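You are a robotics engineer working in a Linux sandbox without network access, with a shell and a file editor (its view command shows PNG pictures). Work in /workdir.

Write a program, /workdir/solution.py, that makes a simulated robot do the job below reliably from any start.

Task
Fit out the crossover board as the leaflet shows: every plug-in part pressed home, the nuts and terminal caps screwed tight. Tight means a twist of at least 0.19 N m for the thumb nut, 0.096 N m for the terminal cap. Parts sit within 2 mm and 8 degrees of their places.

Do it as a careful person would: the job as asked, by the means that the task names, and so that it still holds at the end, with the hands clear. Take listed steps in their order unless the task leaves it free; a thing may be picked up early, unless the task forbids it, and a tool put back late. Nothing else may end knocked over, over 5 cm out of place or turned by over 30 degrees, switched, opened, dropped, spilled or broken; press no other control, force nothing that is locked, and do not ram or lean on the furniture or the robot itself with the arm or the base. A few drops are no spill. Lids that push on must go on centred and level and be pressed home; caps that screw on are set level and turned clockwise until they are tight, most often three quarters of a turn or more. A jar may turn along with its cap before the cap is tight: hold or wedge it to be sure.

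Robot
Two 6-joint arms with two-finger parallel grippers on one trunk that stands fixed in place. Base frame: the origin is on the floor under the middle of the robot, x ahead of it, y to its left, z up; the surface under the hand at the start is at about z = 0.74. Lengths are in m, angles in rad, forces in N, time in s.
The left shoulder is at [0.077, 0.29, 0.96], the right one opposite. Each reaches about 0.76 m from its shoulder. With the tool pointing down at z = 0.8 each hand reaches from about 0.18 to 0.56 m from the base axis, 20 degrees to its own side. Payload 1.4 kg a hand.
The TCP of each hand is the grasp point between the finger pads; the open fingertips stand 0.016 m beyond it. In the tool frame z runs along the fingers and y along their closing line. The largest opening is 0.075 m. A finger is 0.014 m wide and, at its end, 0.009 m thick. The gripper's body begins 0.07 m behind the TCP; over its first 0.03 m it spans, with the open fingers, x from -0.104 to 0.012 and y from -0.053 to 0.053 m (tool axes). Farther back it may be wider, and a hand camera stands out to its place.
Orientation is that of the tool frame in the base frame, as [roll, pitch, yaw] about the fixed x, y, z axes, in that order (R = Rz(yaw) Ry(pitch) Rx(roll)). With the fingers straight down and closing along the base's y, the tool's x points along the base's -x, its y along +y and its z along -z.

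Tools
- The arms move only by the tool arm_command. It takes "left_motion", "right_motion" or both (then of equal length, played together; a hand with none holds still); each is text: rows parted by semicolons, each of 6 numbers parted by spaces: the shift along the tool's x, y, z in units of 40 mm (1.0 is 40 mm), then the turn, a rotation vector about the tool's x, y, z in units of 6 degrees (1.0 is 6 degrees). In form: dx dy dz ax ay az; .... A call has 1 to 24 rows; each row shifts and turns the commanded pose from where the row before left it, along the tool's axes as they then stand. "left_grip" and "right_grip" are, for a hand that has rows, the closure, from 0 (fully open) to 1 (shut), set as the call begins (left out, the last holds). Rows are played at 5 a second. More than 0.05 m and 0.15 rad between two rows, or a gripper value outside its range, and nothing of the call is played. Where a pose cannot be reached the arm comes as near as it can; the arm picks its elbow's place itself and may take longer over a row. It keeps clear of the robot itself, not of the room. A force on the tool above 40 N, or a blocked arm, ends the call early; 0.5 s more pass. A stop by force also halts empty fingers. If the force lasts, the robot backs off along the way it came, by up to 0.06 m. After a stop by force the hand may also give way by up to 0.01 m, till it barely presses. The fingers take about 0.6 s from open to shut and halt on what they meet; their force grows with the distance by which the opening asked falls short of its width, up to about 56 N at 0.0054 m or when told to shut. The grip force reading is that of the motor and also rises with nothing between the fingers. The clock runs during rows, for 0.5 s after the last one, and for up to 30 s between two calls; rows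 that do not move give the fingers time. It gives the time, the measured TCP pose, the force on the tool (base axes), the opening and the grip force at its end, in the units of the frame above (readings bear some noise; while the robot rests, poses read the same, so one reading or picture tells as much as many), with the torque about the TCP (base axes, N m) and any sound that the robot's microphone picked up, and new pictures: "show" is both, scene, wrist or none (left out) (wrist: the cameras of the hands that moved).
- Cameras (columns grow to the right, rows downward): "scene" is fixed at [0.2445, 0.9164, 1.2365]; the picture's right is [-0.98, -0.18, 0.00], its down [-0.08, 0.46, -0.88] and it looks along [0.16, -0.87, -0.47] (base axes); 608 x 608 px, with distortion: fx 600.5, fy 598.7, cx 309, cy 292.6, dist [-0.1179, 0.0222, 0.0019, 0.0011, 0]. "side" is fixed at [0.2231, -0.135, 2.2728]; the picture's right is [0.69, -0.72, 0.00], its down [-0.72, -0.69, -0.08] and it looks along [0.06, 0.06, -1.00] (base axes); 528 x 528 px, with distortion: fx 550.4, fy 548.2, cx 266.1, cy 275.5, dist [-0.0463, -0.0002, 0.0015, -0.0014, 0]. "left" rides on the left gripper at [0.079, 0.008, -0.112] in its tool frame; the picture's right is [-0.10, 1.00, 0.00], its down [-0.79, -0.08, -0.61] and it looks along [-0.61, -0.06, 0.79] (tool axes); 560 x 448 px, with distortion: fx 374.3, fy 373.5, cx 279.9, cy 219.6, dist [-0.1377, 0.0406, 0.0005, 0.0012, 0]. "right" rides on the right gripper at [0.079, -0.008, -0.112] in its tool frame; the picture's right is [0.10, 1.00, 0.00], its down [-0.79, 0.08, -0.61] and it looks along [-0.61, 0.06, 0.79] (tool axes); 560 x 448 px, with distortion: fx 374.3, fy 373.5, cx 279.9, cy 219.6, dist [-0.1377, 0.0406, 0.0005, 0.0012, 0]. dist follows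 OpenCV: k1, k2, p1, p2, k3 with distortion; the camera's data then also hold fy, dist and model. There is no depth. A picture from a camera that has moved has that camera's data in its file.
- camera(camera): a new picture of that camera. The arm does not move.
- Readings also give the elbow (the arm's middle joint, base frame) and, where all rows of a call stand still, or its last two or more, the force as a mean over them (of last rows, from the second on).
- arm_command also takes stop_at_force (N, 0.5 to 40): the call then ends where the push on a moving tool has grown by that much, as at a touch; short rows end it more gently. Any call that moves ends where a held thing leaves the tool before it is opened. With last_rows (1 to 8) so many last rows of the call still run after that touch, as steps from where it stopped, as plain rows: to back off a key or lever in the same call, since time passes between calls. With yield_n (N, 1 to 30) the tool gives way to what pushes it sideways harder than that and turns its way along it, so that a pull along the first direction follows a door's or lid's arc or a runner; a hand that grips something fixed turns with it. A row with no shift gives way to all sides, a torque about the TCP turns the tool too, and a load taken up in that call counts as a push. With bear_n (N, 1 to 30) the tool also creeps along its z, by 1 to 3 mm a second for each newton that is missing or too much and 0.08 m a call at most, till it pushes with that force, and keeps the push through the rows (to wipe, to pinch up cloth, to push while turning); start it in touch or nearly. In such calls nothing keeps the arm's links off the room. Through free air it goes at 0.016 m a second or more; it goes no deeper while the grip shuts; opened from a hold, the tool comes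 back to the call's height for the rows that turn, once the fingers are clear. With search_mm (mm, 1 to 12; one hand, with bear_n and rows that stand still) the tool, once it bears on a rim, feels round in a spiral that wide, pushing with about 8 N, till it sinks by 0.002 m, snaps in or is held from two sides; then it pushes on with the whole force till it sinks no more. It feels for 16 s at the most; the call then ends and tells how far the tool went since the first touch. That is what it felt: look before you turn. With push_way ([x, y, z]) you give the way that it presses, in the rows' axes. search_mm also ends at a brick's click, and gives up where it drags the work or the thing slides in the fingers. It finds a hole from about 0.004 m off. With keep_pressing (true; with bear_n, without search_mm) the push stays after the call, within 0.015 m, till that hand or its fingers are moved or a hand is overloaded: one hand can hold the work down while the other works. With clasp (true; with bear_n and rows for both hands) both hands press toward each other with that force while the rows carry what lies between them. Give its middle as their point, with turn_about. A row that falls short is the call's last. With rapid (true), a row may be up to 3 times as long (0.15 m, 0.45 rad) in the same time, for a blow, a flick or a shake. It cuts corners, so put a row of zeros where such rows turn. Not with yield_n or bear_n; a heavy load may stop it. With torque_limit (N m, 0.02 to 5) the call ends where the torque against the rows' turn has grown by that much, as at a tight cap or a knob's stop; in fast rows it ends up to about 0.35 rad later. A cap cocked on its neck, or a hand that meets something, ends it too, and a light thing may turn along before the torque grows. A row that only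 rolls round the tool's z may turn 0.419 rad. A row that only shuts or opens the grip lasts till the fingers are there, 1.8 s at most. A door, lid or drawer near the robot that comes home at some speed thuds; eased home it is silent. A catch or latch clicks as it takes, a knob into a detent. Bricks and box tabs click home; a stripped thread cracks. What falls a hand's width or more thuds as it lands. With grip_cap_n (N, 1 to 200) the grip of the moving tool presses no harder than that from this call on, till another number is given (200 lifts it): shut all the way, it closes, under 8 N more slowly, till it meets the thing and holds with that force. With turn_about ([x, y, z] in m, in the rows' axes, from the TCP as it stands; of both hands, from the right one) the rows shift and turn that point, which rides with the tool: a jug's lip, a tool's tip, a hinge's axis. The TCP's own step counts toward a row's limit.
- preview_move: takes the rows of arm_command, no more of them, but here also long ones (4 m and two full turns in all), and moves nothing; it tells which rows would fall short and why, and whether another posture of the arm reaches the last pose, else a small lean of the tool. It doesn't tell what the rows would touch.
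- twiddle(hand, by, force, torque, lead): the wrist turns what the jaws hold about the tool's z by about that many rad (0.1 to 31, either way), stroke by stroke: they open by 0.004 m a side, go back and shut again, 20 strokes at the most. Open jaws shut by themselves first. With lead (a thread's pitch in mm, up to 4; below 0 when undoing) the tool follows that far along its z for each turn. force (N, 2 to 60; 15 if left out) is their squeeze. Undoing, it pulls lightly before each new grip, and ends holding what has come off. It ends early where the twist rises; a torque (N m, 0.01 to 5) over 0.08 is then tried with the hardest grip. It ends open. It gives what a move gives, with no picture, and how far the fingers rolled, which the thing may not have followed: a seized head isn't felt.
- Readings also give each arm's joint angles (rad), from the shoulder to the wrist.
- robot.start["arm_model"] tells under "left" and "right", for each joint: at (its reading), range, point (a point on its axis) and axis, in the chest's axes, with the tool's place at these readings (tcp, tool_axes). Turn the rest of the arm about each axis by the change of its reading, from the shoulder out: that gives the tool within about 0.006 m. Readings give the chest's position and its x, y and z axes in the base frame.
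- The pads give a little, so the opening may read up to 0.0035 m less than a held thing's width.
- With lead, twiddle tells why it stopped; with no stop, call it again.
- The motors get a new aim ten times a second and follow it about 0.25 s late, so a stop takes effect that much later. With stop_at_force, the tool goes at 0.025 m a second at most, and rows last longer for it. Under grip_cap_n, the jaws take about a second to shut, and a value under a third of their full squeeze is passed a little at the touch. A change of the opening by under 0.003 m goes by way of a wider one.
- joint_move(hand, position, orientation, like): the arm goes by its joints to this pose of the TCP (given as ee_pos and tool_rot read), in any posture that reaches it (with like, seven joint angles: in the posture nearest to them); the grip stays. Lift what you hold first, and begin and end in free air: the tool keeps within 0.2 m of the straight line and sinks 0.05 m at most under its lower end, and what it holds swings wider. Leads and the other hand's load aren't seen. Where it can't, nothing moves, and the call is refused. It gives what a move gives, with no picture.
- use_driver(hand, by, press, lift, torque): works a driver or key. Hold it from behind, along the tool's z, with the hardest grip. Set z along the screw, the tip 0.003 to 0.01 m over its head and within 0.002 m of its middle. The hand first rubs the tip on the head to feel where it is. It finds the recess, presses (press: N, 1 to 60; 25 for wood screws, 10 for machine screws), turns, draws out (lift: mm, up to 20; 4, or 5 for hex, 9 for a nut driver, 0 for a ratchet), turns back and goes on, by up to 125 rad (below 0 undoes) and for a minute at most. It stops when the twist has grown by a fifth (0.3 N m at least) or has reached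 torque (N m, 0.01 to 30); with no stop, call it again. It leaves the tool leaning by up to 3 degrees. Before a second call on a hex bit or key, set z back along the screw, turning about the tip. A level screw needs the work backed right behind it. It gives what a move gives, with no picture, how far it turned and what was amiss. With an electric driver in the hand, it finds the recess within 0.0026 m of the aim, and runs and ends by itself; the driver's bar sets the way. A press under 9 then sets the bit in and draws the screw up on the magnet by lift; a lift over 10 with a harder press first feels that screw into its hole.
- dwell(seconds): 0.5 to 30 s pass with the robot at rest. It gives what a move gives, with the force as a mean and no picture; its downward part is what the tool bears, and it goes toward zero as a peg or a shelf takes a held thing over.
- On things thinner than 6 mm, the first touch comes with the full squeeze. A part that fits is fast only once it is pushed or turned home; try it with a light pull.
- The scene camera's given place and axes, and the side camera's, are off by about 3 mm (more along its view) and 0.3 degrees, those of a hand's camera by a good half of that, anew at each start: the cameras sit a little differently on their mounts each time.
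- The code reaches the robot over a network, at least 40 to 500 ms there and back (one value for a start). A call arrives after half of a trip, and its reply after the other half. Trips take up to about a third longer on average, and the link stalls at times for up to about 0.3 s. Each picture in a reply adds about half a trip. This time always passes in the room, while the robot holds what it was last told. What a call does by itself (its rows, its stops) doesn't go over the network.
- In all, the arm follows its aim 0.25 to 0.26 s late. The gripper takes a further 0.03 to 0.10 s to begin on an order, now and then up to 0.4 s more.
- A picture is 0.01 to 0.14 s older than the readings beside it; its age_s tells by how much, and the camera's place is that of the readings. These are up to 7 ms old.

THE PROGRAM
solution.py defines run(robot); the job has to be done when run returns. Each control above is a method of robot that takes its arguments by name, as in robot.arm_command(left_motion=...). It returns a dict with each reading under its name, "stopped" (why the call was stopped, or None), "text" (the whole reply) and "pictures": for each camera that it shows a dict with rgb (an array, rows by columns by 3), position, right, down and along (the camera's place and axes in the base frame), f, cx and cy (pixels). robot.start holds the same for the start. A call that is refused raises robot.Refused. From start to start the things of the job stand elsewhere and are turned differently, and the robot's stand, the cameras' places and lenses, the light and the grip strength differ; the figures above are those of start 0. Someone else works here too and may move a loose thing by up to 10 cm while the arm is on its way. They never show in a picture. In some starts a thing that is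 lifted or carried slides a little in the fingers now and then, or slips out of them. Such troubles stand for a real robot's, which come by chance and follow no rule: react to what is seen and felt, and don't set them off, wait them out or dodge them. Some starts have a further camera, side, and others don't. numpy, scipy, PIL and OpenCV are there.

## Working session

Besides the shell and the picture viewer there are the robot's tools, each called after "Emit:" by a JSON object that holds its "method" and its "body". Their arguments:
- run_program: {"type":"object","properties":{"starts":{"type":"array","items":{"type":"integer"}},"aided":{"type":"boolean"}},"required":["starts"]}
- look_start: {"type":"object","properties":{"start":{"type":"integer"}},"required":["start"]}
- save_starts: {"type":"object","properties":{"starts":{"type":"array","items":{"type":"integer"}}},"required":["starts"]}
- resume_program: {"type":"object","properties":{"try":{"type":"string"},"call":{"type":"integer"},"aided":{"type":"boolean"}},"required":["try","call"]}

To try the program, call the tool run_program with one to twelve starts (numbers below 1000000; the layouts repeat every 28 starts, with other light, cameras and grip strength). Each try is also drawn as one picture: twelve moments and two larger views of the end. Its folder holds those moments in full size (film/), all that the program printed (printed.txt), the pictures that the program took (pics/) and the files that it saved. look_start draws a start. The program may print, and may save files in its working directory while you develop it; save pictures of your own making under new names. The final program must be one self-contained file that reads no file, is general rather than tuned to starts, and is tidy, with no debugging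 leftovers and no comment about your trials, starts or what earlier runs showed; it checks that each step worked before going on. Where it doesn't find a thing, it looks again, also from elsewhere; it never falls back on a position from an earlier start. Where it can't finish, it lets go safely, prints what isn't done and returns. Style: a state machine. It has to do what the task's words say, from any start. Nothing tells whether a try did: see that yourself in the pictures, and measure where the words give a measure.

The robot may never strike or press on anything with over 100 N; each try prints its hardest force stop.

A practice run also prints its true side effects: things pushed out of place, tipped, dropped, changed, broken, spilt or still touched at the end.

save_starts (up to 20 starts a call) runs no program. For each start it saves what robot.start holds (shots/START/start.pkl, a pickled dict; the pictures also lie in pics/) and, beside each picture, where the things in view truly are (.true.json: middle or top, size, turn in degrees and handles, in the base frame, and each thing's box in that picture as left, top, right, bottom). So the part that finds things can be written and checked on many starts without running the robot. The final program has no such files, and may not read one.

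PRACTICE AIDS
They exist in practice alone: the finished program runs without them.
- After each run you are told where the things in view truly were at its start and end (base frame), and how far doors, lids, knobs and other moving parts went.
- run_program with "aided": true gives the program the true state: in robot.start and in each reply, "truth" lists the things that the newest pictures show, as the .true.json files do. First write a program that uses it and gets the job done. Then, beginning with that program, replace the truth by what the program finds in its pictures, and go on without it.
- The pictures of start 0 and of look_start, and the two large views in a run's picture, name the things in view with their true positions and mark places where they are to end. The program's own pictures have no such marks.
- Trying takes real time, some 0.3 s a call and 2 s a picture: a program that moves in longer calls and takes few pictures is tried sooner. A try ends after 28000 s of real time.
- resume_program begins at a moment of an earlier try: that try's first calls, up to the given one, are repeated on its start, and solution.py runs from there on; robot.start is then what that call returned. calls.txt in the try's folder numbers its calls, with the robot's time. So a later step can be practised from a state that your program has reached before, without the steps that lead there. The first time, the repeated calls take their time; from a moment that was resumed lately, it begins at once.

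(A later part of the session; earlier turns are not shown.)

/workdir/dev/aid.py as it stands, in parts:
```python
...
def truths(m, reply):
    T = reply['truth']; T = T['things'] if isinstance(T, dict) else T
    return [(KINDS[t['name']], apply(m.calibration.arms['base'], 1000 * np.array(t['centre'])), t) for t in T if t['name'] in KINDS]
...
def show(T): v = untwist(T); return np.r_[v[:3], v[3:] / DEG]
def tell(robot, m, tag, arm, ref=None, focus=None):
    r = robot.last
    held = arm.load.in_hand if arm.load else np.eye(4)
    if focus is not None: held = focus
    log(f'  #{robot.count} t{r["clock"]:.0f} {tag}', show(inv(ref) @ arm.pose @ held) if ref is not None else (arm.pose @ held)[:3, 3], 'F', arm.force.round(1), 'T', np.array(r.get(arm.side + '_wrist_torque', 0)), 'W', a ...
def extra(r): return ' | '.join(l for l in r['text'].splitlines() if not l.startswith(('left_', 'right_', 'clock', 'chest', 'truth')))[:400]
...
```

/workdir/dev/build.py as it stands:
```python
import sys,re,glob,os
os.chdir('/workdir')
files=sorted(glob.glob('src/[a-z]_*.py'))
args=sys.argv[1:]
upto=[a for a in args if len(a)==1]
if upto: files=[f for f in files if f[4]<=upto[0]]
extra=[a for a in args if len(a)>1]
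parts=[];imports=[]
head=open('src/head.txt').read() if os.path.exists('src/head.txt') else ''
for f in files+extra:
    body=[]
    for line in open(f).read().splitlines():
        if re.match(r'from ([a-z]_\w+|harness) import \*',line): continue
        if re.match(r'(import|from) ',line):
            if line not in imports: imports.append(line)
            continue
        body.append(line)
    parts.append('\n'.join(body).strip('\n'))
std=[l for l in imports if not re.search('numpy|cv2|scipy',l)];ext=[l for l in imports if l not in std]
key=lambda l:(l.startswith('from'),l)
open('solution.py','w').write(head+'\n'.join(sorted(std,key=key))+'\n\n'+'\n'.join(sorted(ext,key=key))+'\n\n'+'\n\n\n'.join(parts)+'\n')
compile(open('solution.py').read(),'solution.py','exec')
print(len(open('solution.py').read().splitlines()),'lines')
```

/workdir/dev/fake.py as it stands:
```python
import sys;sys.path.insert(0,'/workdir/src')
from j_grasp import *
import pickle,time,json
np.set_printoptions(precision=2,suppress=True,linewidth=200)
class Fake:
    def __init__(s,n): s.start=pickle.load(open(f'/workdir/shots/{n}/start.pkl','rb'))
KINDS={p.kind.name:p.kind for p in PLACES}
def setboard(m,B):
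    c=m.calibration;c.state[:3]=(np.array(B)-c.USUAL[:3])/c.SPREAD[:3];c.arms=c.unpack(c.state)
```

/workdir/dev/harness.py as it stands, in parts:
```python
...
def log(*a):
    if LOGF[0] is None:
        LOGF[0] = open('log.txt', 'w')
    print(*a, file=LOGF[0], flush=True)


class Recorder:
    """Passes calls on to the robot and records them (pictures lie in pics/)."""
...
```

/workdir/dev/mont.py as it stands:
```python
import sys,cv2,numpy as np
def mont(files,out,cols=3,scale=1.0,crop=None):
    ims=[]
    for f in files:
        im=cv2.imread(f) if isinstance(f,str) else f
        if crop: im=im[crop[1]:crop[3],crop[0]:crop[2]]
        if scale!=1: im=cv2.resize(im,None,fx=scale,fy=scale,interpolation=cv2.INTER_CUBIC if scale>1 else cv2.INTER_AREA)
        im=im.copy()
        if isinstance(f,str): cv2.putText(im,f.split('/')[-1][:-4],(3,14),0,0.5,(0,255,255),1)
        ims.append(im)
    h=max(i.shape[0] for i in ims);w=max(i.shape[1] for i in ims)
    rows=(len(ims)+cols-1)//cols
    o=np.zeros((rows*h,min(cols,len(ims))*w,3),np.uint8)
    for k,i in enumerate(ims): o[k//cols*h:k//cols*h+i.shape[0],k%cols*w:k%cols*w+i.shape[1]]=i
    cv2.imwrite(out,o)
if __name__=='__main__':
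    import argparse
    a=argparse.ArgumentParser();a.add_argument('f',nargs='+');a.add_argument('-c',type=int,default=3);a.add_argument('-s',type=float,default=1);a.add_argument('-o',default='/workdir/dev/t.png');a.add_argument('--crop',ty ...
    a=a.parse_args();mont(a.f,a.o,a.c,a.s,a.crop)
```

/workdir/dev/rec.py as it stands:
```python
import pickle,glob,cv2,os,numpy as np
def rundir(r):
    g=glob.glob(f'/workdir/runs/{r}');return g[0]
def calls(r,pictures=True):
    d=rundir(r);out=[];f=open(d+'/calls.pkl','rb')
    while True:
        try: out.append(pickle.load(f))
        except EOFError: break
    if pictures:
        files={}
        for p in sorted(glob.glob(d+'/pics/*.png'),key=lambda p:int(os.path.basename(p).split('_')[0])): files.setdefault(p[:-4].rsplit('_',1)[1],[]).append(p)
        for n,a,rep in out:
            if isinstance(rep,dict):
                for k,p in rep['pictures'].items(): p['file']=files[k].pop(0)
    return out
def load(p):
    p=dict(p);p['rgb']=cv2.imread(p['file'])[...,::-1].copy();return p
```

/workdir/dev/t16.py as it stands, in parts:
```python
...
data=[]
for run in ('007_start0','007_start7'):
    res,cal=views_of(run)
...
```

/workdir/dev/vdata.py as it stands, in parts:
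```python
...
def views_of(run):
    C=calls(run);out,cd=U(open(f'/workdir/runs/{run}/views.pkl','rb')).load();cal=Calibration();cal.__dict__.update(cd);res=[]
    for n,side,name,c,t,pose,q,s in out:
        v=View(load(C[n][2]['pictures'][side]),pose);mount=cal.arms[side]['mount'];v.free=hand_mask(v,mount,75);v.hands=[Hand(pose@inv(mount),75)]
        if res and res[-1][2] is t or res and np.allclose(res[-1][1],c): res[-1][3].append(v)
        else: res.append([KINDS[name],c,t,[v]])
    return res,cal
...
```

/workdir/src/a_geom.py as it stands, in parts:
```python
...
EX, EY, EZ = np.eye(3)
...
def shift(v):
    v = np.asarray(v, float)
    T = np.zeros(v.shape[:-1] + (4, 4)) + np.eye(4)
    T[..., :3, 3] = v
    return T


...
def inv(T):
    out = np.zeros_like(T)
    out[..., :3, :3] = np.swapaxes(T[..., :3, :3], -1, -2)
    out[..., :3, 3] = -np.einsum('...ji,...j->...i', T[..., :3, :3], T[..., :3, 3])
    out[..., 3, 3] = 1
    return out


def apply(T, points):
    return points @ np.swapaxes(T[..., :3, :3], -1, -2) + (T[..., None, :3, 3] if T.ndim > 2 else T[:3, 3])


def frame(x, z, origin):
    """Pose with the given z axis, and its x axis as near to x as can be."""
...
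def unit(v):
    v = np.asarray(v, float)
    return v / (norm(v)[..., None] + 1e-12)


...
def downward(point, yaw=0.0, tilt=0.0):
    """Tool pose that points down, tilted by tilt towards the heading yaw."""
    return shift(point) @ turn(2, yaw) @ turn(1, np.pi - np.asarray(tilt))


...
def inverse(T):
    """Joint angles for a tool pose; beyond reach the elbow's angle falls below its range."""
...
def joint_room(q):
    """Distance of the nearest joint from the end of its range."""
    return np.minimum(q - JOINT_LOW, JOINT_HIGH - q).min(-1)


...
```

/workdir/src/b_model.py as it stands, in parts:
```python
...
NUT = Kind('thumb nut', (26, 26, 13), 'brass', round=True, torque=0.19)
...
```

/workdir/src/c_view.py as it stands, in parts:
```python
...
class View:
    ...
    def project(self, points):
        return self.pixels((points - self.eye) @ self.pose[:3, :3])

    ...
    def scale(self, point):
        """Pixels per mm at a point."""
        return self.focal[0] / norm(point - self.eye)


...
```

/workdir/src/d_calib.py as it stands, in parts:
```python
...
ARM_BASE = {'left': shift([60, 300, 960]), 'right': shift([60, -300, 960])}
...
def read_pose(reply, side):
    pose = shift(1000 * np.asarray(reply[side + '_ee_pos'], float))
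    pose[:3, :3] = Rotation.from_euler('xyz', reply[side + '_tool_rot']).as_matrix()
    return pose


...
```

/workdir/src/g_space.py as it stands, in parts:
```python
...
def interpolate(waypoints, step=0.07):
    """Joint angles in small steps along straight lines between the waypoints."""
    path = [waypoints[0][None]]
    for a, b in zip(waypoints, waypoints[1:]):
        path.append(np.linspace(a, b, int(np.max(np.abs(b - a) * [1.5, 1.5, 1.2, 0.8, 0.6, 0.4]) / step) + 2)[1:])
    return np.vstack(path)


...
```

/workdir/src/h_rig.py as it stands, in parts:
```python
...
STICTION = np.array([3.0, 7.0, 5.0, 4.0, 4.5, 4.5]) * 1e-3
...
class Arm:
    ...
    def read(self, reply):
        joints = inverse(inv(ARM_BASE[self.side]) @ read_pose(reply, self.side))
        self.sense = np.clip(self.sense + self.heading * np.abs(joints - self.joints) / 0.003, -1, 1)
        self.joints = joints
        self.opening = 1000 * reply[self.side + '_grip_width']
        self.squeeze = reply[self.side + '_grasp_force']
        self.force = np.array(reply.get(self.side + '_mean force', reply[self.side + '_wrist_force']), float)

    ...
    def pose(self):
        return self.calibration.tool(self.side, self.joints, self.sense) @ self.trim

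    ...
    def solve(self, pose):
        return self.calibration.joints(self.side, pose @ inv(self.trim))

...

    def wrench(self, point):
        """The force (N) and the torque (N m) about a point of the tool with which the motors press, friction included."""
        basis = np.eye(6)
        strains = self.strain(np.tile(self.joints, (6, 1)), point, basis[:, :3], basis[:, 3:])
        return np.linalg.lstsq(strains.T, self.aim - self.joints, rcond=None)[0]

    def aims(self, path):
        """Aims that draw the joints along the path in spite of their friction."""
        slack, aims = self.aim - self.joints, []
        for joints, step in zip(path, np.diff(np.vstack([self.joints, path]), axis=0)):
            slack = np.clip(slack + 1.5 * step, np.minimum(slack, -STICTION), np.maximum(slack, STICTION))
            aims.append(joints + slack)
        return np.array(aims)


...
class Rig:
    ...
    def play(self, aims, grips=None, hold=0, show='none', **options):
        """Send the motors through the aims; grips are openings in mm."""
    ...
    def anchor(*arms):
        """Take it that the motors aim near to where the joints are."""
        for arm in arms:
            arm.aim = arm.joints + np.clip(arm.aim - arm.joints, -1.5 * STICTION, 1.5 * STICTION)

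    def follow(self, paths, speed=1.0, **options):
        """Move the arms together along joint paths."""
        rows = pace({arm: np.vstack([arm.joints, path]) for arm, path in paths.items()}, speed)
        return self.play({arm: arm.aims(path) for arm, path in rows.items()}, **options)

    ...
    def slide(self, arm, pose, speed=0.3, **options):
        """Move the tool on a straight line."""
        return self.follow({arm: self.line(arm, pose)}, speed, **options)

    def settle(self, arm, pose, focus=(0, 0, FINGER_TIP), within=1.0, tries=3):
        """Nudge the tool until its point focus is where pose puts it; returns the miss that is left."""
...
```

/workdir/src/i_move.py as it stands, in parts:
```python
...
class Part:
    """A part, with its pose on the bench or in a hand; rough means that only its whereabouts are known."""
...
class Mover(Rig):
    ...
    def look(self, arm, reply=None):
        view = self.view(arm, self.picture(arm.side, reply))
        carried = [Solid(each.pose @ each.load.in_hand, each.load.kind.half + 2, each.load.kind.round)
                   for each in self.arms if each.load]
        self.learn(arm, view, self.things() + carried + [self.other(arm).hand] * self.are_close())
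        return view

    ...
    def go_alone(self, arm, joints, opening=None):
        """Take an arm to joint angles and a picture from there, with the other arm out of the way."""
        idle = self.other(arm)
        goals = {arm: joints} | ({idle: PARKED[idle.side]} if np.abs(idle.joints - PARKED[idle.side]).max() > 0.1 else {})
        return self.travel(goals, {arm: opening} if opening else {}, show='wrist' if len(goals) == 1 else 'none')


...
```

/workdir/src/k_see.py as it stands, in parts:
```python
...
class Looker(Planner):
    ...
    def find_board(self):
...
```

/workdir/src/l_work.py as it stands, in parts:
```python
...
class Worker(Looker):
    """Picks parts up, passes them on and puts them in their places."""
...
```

View /workdir/dev/t.png

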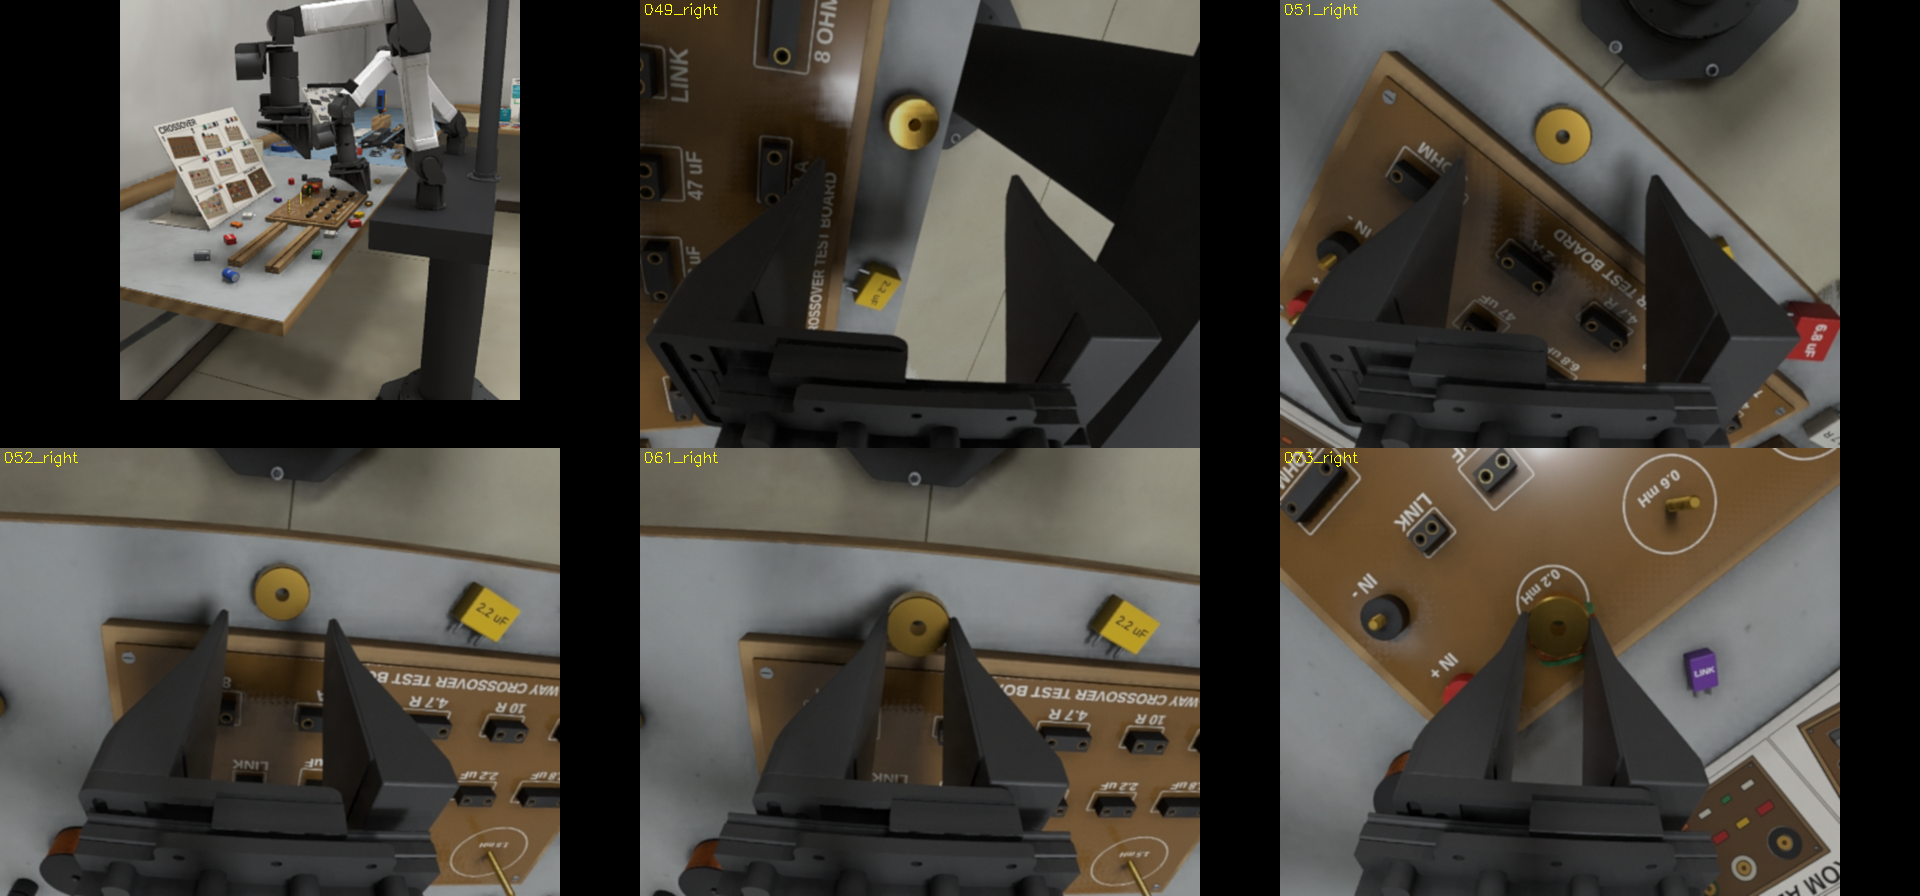

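```bash
cd /workdir; cat > dev/t22.py <<'E'
from fake import *
from rec import calls
def dump(run,a,b,side='right'):
    C=calls(run,False)
    for n in range(a,b):
        name,args,r=C[n]
        q=inverse(inv(ARM_BASE[side])@read_pose(r,side))
        print(n,name,{k:(v if not k.endswith('motion') else v.count(';')+1) for k,v in args.items()},np.array(r[side+'_ee_pos'])*1e3,'F',r.get(side+'_mean force'),r[side+'_wrist_force'],'T',r[side+'_wrist_torque'],q,r['stopped'])
if __name__=='__main__': dump(sys.argv[1],int(sys.argv[2]),int(sys.argv[3]),*sys.argv[4:])
E
cd dev; python t22.py 008_start0 22 32;  python t22.py 010_start25 40 48; python t22.py 010_start25 32 38;  python t22.py 010_start25 53 59
```

```text
22 arm_command {'show': 'none', 'right_motion': 1} [269.3  32.  771.7] F None [0.6, -0.6, 0.7] T [0.02, -0.04, -0.01] [ 0.87  0.83  1.55  0.81 -0.14  0.83] None
23 arm_command {'show': 'none', 'right_motion': 1} [269.5  32.2 770.7] F None [2.2, 1.8, -0.1] T [-0.02, -0.04, 0.02] [ 0.87  0.82  1.55  0.8  -0.14  0.83] None
24 arm_command {'show': 'none', 'right_motion': 3} [268.6  32.2 768.3] F None [-0.5, -1.1, 6.2] T [-0.19, -0.19, 0.03] [ 0.87  0.83  1.56  0.79 -0.14  0.83] None
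25 arm_command {'show': 'none', 'right_motion': 1} [268.6  32.2 767.8] F None [0.0, -1.0, 7.4] T [-0.27, -0.25, 0.0] [ 0.87  0.83  1.56  0.79 -0.14  0.83] None
26 arm_command {'show': 'none', 'right_motion': 1} [268.3  32.8 767.2] F None [1.4, -0.5, 10.3] T [-0.3, -0.25, 0.03] [ 0.87  0.83  1.56  0.79 -0.14  0.84] None
27 arm_command {'show': 'none', 'right_motion': 1} [268.1  32.9 766.9] F None [2.6, -0.1, 13.6] T [-0.43, -0.35, 0.07] [ 0.87  0.83  1.56  0.78 -0.14  0.84] None
28 arm_command {'show': 'none', 'right_motion': 1} [267.9  32.6 766.5] F None [0.5, -0.6, 14.5] T [-0.51, -0.44, 0.04] [ 0.87  0.83  1.56  0.78 -0.14  0.84] None
29 arm_command {'show': 'none', 'right_motion': 1} [267.7  32.4 766.1] F None [-0.5, -2.3, 15.8] T [-0.19, -0.49, 0.03] [ 0.87  0.83  1.56  0.78 -0.14  0.84] None
30 arm_command {'show': 'none', 'right_grip': 1.0, 'right_motion': 2} [268.   32.7 766.2] F [0.36, -1.85, 15.91] [1.0, -2.5, 17.2] T [-0.16, -0.45, 0.02] [ 0.87  0.83  1.56  0.79 -0.14  0.84] None
31 arm_command {'show': 'wrist', 'right_motion': 4} [268.   29.8 794.3] F None [0.0, 0.0, -1.7] T [0.05, -0.04, 0.0] [ 0.87  0.77  1.54  0.87 -0.14  0.84] None
40 arm_command {'show': 'wrist', 'right_grip': 0.4666666666666667, 'right_motion': 7} [281.8   0.1 797.5] F None [-2.4, -0.8, 0.7] T [0.01, -0.05, -0.05] [ 0.79  0.79  1.51  0.97 -0.13  0.79] None
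41 arm_command {'show': 'none', 'right_motion': 4} [275.4  -0.9 767.7] F None [-0.6, -0.3, 3.5] T [0.11, -0.2, -0.04] [ 0.8   0.84  1.56  0.87 -0.13  0.8 ] None
42 arm_command {'show': 'none', 'right_motion': 2} [274.9  -0.2 767.8] F None [-1.2, -2.3, 1.4] T [0.04, -0.04, -0.02] [ 0.8   0.84  1.56  0.88 -0.13  0.8 ] None
43 arm_command {'show': 'none', 'right_motion': 2} [274.4   2.4 768. ] F None [-1.6, -0.4, 1.2] T [0.02, 0.01, -0.02] [ 0.81  0.85  1.55  0.88 -0.13  0.81] None
44 arm_command {'show': 'none', 'right_motion': 2} [274.9   2.5 768.2] F None [-1.2, -1.4, 0.4] T [-0.02, 0.01, -0.02] [ 0.81  0.85  1.54  0.89 -0.13  0.81] None
45 arm_command {'show': 'none', 'right_motion': 4} [275.8   3.1 767.2] F None [2.7, 1.3, 7.9] T [-0.05, -0.3, 0.0] [ 0.8   0.85  1.55  0.87 -0.14  0.8 ] None
46 arm_command {'show': 'none', 'right_grip': 1.0, 'right_motion': 2} [275.4   2.4 767.1] F [1.97, 0.8, 6.15] [2.8, 0.4, 7.0] T [-0.11, -0.04, 0.02] [ 0.8   0.84  1.56  0.87 -0.14  0.8 ] None
47 arm_command {'show': 'wrist', 'right_motion': 4} [274.3   1.6 793.8] F None [-2.0, -3.0, -0.1] T [0.04, -0.02, 0.03] [ 0.81  0.79  1.54  0.95 -0.14  0.8 ] None
32 arm_command {'show': 'none', 'right_motion': 2} [458.5  14.4 806.6] F None [1.1, 1.3, 0.0] T [0.0, 0.0, 0.0] [ 0.76  1.07  0.91  1.17  0.03 -1.73] None
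33 arm_command {'show': 'none', 'right_motion': 2} [459.9  14.7 808.1] F None [-0.4, -1.3, -0.9] T [0.0, -0.01, -0.01] [ 0.76  1.07  0.9   1.17  0.03 -1.72] None
34 arm_command {'right_motion': 5, 'bear_n': 5, 'search_mm': 5, 'push_way': [-0.033697773617319196, -0.009950530556337801, 0.999382532862608], 'show': 'wrist'} [460.5  16.2 801.6] F [-1.06, -0.28, 5.55] [-2.3, -0.9, 6.1] T [-0.05, 0.06, -0.01] [ 0.77  1.07  0.93  1.13  0.06 -1.71] None
35 arm_command {'show': 'wrist', 'right_motion': 3} [460.5  16.3 801.5] F [-2.72, -1.37, 6.6] [-3.5, -2.7, 6.1] T [-0.07, 0.09, -0.01] [ 0.77  1.07  0.93  1.13  0.06 -1.71] None
36 arm_command {'show': 'none', 'right_grip': 0.3853333333333334, 'right_motion': 2} [459.8  15.5 802.4] F [-0.43, -0.47, 0.12] [-1.4, -0.5, -0.1] T [-0.02, -0.03, -0.03] [ 0.77  1.07  0.93  1.14  0.06 -1.71] None
37 arm_command {'show': 'wrist', 'right_motion': 6} [460.4  17.4 824.4] F None [5.8, 5.2, -0.7] T [-0.02, -0.01, 0.01] [ 0.77  1.06  0.85  1.22  0.03 -1.72] None
53 arm_command {'show': 'none', 'right_motion': 2} [456.3  13.3 816. ] F None [-0.8, -0.2, 1.8] T [-0.01, -0.03, 0.0] [ 0.49  1.06  0.96  1.12 -0.3   1.54] None
54 arm_command {'show': 'none', 'right_motion': 5} [458.3  14.3 816.8] F None [5.2, 2.0, 1.7] T [-0.07, 0.03, -0.01] [ 0.5   1.33  0.43  1.46 -0.28  1.27] None
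55 arm_command {'show': 'wrist', 'right_motion': 3} [458.5  13.7 816.3] F [-1.42, -1.19, 1.04] [-1.5, -1.3, 0.5] T [0.01, 0.04, -0.02] [ 0.49  1.33  0.42  1.46 -0.28  1.27] None
56 arm_command {'show': 'wrist', 'right_motion': 3} [459.1  13.2 816.1] F [2.91, 1.19, 3.38] [2.6, 0.5, 2.9] T [-0.07, -0.02, 0.02] [ 0.49  1.31  0.47  1.43 -0.28  1.27] None
57 arm_command {'show': 'wrist', 'right_motion': 3} [458.9  12.9 815.4] F [0.4, -0.01, 4.08] [-2.1, -1.3, 5.3] T [-0.03, -0.01, -0.01] [ 0.49  1.32  0.45  1.44 -0.28  1.27] None
58 arm_command {'show': 'wrist', 'right_motion': 8, 'torque_limit': 0.15, 'grip_cap_n': 15} [458.5  13.2 815.5] F None [1.2, 0.7, 1.7] T [0.02, 0.02, 0.0] [ 0.5   0.89  1.29  0.85 -0.27  1.91] None
```

```bash
cd /workdir; python - <<'E'
s=open('src/h_rig.py').read()
old=s[s.index("    def wrench(self"):s.index("    def aims(self, path)")]
s=s.replace(old,'')
open('src/h_rig.py','w').write(s)
s=open('dev/aid.py').read()
s=s.replace("'W', arm.wrench(held[:3, 3]), ","'lag', ((arm.aim - arm.joints) * 1e3).round(), ")
open('dev/aid.py','w').write(s)
E
cat > dev/exp6.py <<'E'
def run(robot):
    robot = Recorder(robot); m = Worker(robot); t0 = time.process_time(); rng = np.random.default_rng(0)
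    try:
        m.find_board(); L, R = m.arms; arm = L
        m.parts = [Part(k, shift(c), True) for k, c, t in truths(m, robot.start)]
        stud = np.array([55, 105, 36.0]); pts = []
        Rm = frame(EY, -EZ, np.zeros(3)); log(Rm)
        def tool(x, y, z): return shift(stud) @ Rm @ shift([-x, -y, -z])
        sgn = -1
        log(joint_room(arm.solve(tool(0, sgn * 22, 20))), joint_room(arm.solve(tool(-60, sgn * 22, 20))))
        m.look(arm, m.go_alone(arm, arm.solve(tool(0, sgn * 22, 40)), 40)); log('trim', show(arm.trim))
        for y in (1, 6, 10, 14, 19, 25):
            for x in (12, 9, 6, 0, -6, -10, -14, -20, -26, -32, -38, -44, -52, -62):
                m.slide(arm, shift([0, 0, stud[2] + 22 - arm.pose[2, 3]]) @ arm.pose, 0.6)
                goal = tool(x, sgn * (20 + y), 21); m.slide(arm, goal, 0.5, hold=1); m.settle(arm, goal, within=1.2, tries=2)
                for z in (8, -4, -16):
                    m.slide(arm, tool(x, sgn * (20 + y), z), 0.3, hold=2)
                    p = apply(inv(arm.pose), stud)
                    if p[2] - z > 3: break
                p[1] = sgn * p[1] - arm.opening / 2
                pts.append(np.r_[x, y, z, p, arm.force]); m.anchor(arm)
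            log('y', y, ' '.join(f'({v[3]:.1f} {v[4]:.1f} {v[5]:.1f}{"*" if v[5] - v[2] > 3 else ""} F{v[8]:.0f})' for v in pts[-14:]))
        np.save('pts.npy', pts)
        m.slide(arm, shift([0, 0, 90 - arm.pose[2, 3]]) @ arm.pose, 0.6)
        for trial in range(3):
            goal = downward([rng.uniform(-70, 30), rng.uniform(60, 120), 70], -rng.uniform(0, 0.9), rng.uniform(0, 0.4))
            for mode in ('vertical', 'joint'):
                bias, out = np.zeros(3), []
                for k in range(7):
                    aimed = shift(bias) @ goal; q = arm.solve(aimed); up = arm.solve(shift([0, 0, 10]) @ aimed)
                    if mode == 'joint': up = q + np.where(np.abs(up - q) < 0.016, np.sign(up - q + 1e-4) * 0.016, up - q)
                    m.follow({arm: interpolate([arm.joints, up])}, 0.5) if k == 0 else None
                    s = np.sign(q - up) * STICTION * (np.abs(q - up) > 0.004)
                    m.play({arm: np.array([up - s, up - s, up - s, (up + q) / 2 + s, q + s])}, hold=2)
                    miss = apply(goal, [0, 0, 20.0] * np.ones(3)) - apply(arm.pose, [0, 0, 20.0] * np.ones(3)); out.append(miss.round(1))
                    if k in (2, 3, 4, 5): bias += miss
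                log(mode, *out)
    except Exception:
        log(traceback.format_exc())
E
python dev/build.py l dev/harness.py dev/aid.py dev/exp6.py
```

```text
1832 lines
```

Emit:
{"method": "run_program", "body": {"starts": [0], "aided": true}}

```text
start 0: the program ran to its end; ended at 739 s after 546 calls; force stops 0; side effects: none; picture: runs/011_start0/film.png
truly, at the start (base frame, m): large coil middle [0.317, -0.516, 0.753], turned -157.0 degrees; medium coil middle [0.599, -0.279, 0.751], turned -36.0 degrees; small coil middle [0.274, 0.015, 0.749], turned 57.0 degrees; film capacitor middle [0.568, 0.109, 0.748], turned -114.0 degrees; box capacitor middle [0.404, 0.336, 0.746], turned 35.0 degrees; film capacitor middle [0.309, 0.472, 0.748], turned -93.0 degrees; can capacitor middle [0.298, 0.167, 0.751], turned 23.0 degrees; cement resistor middle [0.555, 0.01, 0.746], turned 111.0 degrees; power resistor middle [0.485, 0.428, 0.746], turned 67.0 degrees; cement resistor middle [0.286, 0.251, 0.746], turned -66.0 degrees; tweeter fuse middle [0.496, 0.342, 0.745], turned -126.0 degrees; link plug middle [0.573, 0.217, 0.746], turned 45.0 degrees; load plug middle [0.354, 0.142, 0.764], turned -105.0 degrees; thumb nut middle [0.522, -0.435, 0.746], turned 71.0 degrees; thumb nut middle [0.33, -0.271, 0.746], turned -98.0 degrees; thumb nut middle [0.457, -0.222, 0.746], turned 87.0 degrees
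truly, at the end (base frame, m): large coil middle [0.317, -0.516, 0.753], turned -157.0 degrees; medium coil middle [0.599, -0.279, 0.751], turned -36.0 degrees; small coil middle [0.274, 0.015, 0.749], turned 57.0 degrees; film capacitor middle [0.568, 0.109, 0.748], turned -114.0 degrees; box capacitor middle [0.404, 0.336, 0.746], turned 35.0 degrees; film capacitor middle [0.309, 0.472, 0.748], turned -93.0 degrees; can capacitor middle [0.298, 0.167, 0.751], turned 23.0 degrees; cement resistor middle [0.555, 0.01, 0.746], turned 111.0 degrees; power resistor middle [0.485, 0.428, 0.746], turned 67.0 degrees; cement resistor middle [0.286, 0.251, 0.746], turned -66.0 degrees; tweeter fuse middle [0.496, 0.342, 0.745], turned -126.0 degrees; link plug middle [0.573, 0.217, 0.746], turned 45.0 degrees; load plug middle [0.354, 0.142, 0.764], turned -105.0 degrees; thumb nut middle [0.522, -0.435, 0.746], turned 71.0 degrees; thumb nut middle [0.33, -0.271, 0.746], turned -98.0 degrees; thumb nut middle [0.457, -0.222, 0.746], turned 87.0 degrees
```

```bash
cd /workdir; cat runs/011_start0/log.txt | cut -c1-500
```

```text
[[ 0.  1. -0.  0.]
 [ 1.  0. -0.  0.]
 [ 0.  0. -1.  0.]
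 [ 0.  0.  0.  1.]]
0.4363462871981445 0.5566154881079914
trim [-1.51 -1.13 -0.26 -0.07 -0.08  0.06]
y 1 (12.0 1.1 -16.4 F1) (9.6 2.5 15.6* F2) (7.4 2.1 15.2* F6) (0.0 -2.6 -18.5 F2) (-3.5 3.6 15.4* F4) (-6.8 2.8 15.0* F7) (-13.9 1.8 2.9* F8) (-17.6 0.8 2.9* F10) (-24.2 4.9 2.8* F10) (-31.3 8.1 -14.8 F4) (-39.7 -1.6 -18.7 F0) (-45.5 -1.5 -19.4 F2) (-53.0 -1.7 -21.2 F1) (-63.2 -2.3 -22.4 F1)
y 6 (-5.5 1.7 13.0* F2) (-4.3 2.3 13.8* F2) (-3.6 2.0 13.3* F1) (-2.5 1.8 13.2* F1) (-2.5 2.1 13.9* F1) (-3.3 2.1 13.4* F3) (-3.7 7.1 13.3* F1) (-13.4 12.5 -14.0 F1) (-27.6 3.0 2.8* F8) (-30.9 9.0 2.4* F9) (-36.3 8.1 -14.5 F4) (-43.2 9.4 -14.5 F5) (-52.1 4.5 -14.8 F3) (-59.1 6.4 -17.8 F1)
y 10 (-3.6 5.6 6.5* F7) (-1.9 6.6 7.3* F5) (-1.0 7.4 8.2* F2) (3.0 13.5 -11.8* F4) (-3.5 12.1 -11.9* F5) (-9.7 10.9 3.0* F8) (-14.4 11.1 -14.5 F2) (-22.4 8.4 2.9* F5) (-25.1 12.2 -14.6 F6) (-28.9 11.2 2.9* F9) (-37.1 9.8 -14.6 F5) (-44.1 8.9 -14.8 F4) (-52.1 9.7 -14.6 F2) (-61.5 9.4 -24.4 F1)
y 14 (12.8 12.4 -19.7 F2) (8.4 13.2 -11.7* F4) (5.9 13.4 -12.0* F5) (-1.3 9.2 15.1* F6) (-5.3 13.8 -12.6* F4) (-9.6 14.8 -14.2 F1) (-13.4 14.5 -14.5 F5) (-18.0 13.4 -14.8 F2) (-24.6 14.5 -14.5 F3) (-32.1 14.0 -14.4 F4) (-36.3 14.3 -15.0 F5) (-44.0 14.5 -14.6 F5) (-53.4 15.9 -15.6 F4) (-62.7 12.5 -25.3 F1)
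y 19 (10.9 18.6 -19.7 F2) (9.0 18.9 -14.9 F2) (7.9 20.0 -16.0 F1) (0.8 19.8 -14.4 F4) (-4.1 20.0 -19.5 F1) (-11.4 16.1 -14.4 F5) (-14.0 17.6 -14.4 F4) (-20.5 21.0 -19.7 F3) (-27.3 19.4 -14.3 F5) (-31.6 19.2 -14.4 F4) (-36.7 19.3 -14.9 F4) (-43.0 18.4 -15.0 F6) (-51.6 18.2 -15.0 F2) (-59.2 22.2 -21.8 F1)
y 25 (12.1 26.2 -19.6 F2) (8.4 24.8 -19.6 F4) (5.5 23.4 -19.3 F3) (0.9 23.3 -19.5 F1) (-5.0 24.7 -19.9 F2) (-12.3 24.0 -19.6 F2) (-14.0 24.5 -19.4 F2) (-20.5 23.2 -19.5 F3) (-26.9 23.9 -19.7 F3) (-32.7 24.0 -19.7 F3) (-38.2 25.4 -19.5 F2) (-44.8 22.9 -19.7 F2) (-50.8 21.6 -22.1 F1) (-61.6 25.3 -16.9 F1)
vertical [ 1.7 -0.9  5.7] [ 1.6 -1.1  5.4] [ 1.8 -1.4  6.4] [-0.5  0.5 -0.7] [-0.   0.8 -1. ] [ 1.7 -0.5  2.7] [-1.9  0.9 -2.7]
joint [ 2.5 -1.2  7.1] [ 1.7 -2.1  6.6] [ 1.6 -1.4  5.2] [-0.5  0.4  0. ] [ 0.9 -0.2  1. ] [-1.4  0.5 -1.3] [0.2 0.3 0. ]
vertical [ 2.6 -0.4  5.5] [2.  0.2 5. ] [ 2.9 -0.9  6.3] [-0.3  1.3  0.1] [ 0.5  0.6 -1. ] [-0.  -0.3  0.1] [-0.6 -0.1 -1.5]
joint [ 1.2 -1.6  5.6] [ 2.3 -1.8  5.1] [ 2.  -1.5  5.4] [-1.3  0.4  0.3] [ 1.4 -0.5 -0.7] [0.  0.1 0.2] [-0.7  0.6 -0.4]
vertical [ 1.7 -1.9  4.6] [ 0.8 -1.4  4.3] [ 2.1 -1.3  6.3] [-0.2  0.3  0.4] [-0.4  0.5 -1.3] [ 0.7 -0.3  0.7] [-0.9  1.1 -1.7]
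joint [ 0.6 -1.6  4.6] [ 1.8 -1.7  4.8] [ 2.1 -1.7  5.4] [-0.8  0.1  0.2] [-0.2 -0.3 -0.3] [0.5 0.2 0.5] [ 1.1 -0.4  0.5]
```

```bash
cd /workdir/dev; cat > t23.py <<'E'
from vdata import *
ims=[]
for run in ('007_start0','007_start7'):
    res,cal=views_of(run)
    for kind,c,t,vs in res:
        if kind is NUT:
            for v in vs:
                s=v.scale(c);uv=v.project(c);n=300;k=n/(2*24*s)
                M=np.array([[k,0,n/2-k*uv[0]],[0,k,n/2-k*uv[1]]]);im=cv2.warpAffine(v.rgb,M,(n,n),flags=cv2.INTER_CUBIC)[...,::-1].copy()
                im=(255*(im/255.)**0.7).astype(np.uint8)
                el=np.degrees(np.arcsin(unit(v.eye-c)[2]));cv2.putText(im,f'{el:.0f} {s:.1f}',(3,14),0,0.5,(0,0,255),1);ims.append((el,im))
ims=[i for e,i in sorted(ims,key=lambda x:x[0])][:4]
def cr(f,x,y,h):
    im=cv2.imread(f)[y-h:y+h,x-h:x+h];im=cv2.resize(im,(300,300),interpolation=cv2.INTER_CUBIC);return (255*(im/255.)**0.7).astype(np.uint8)
ims+=[cr('../runs/008_start0/pics/080_right.png',150,243,40),cr('../runs/008_start0/pics/089_right.png',57,316,30),cr('../runs/010_start25/pics/129_right.png',300,60,55),cr('../runs/010_start25/pics/129_right.png',60,400,45)]
mont(ims,'t.png',4)
E
python t23.py
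```

```text
(no output)
```

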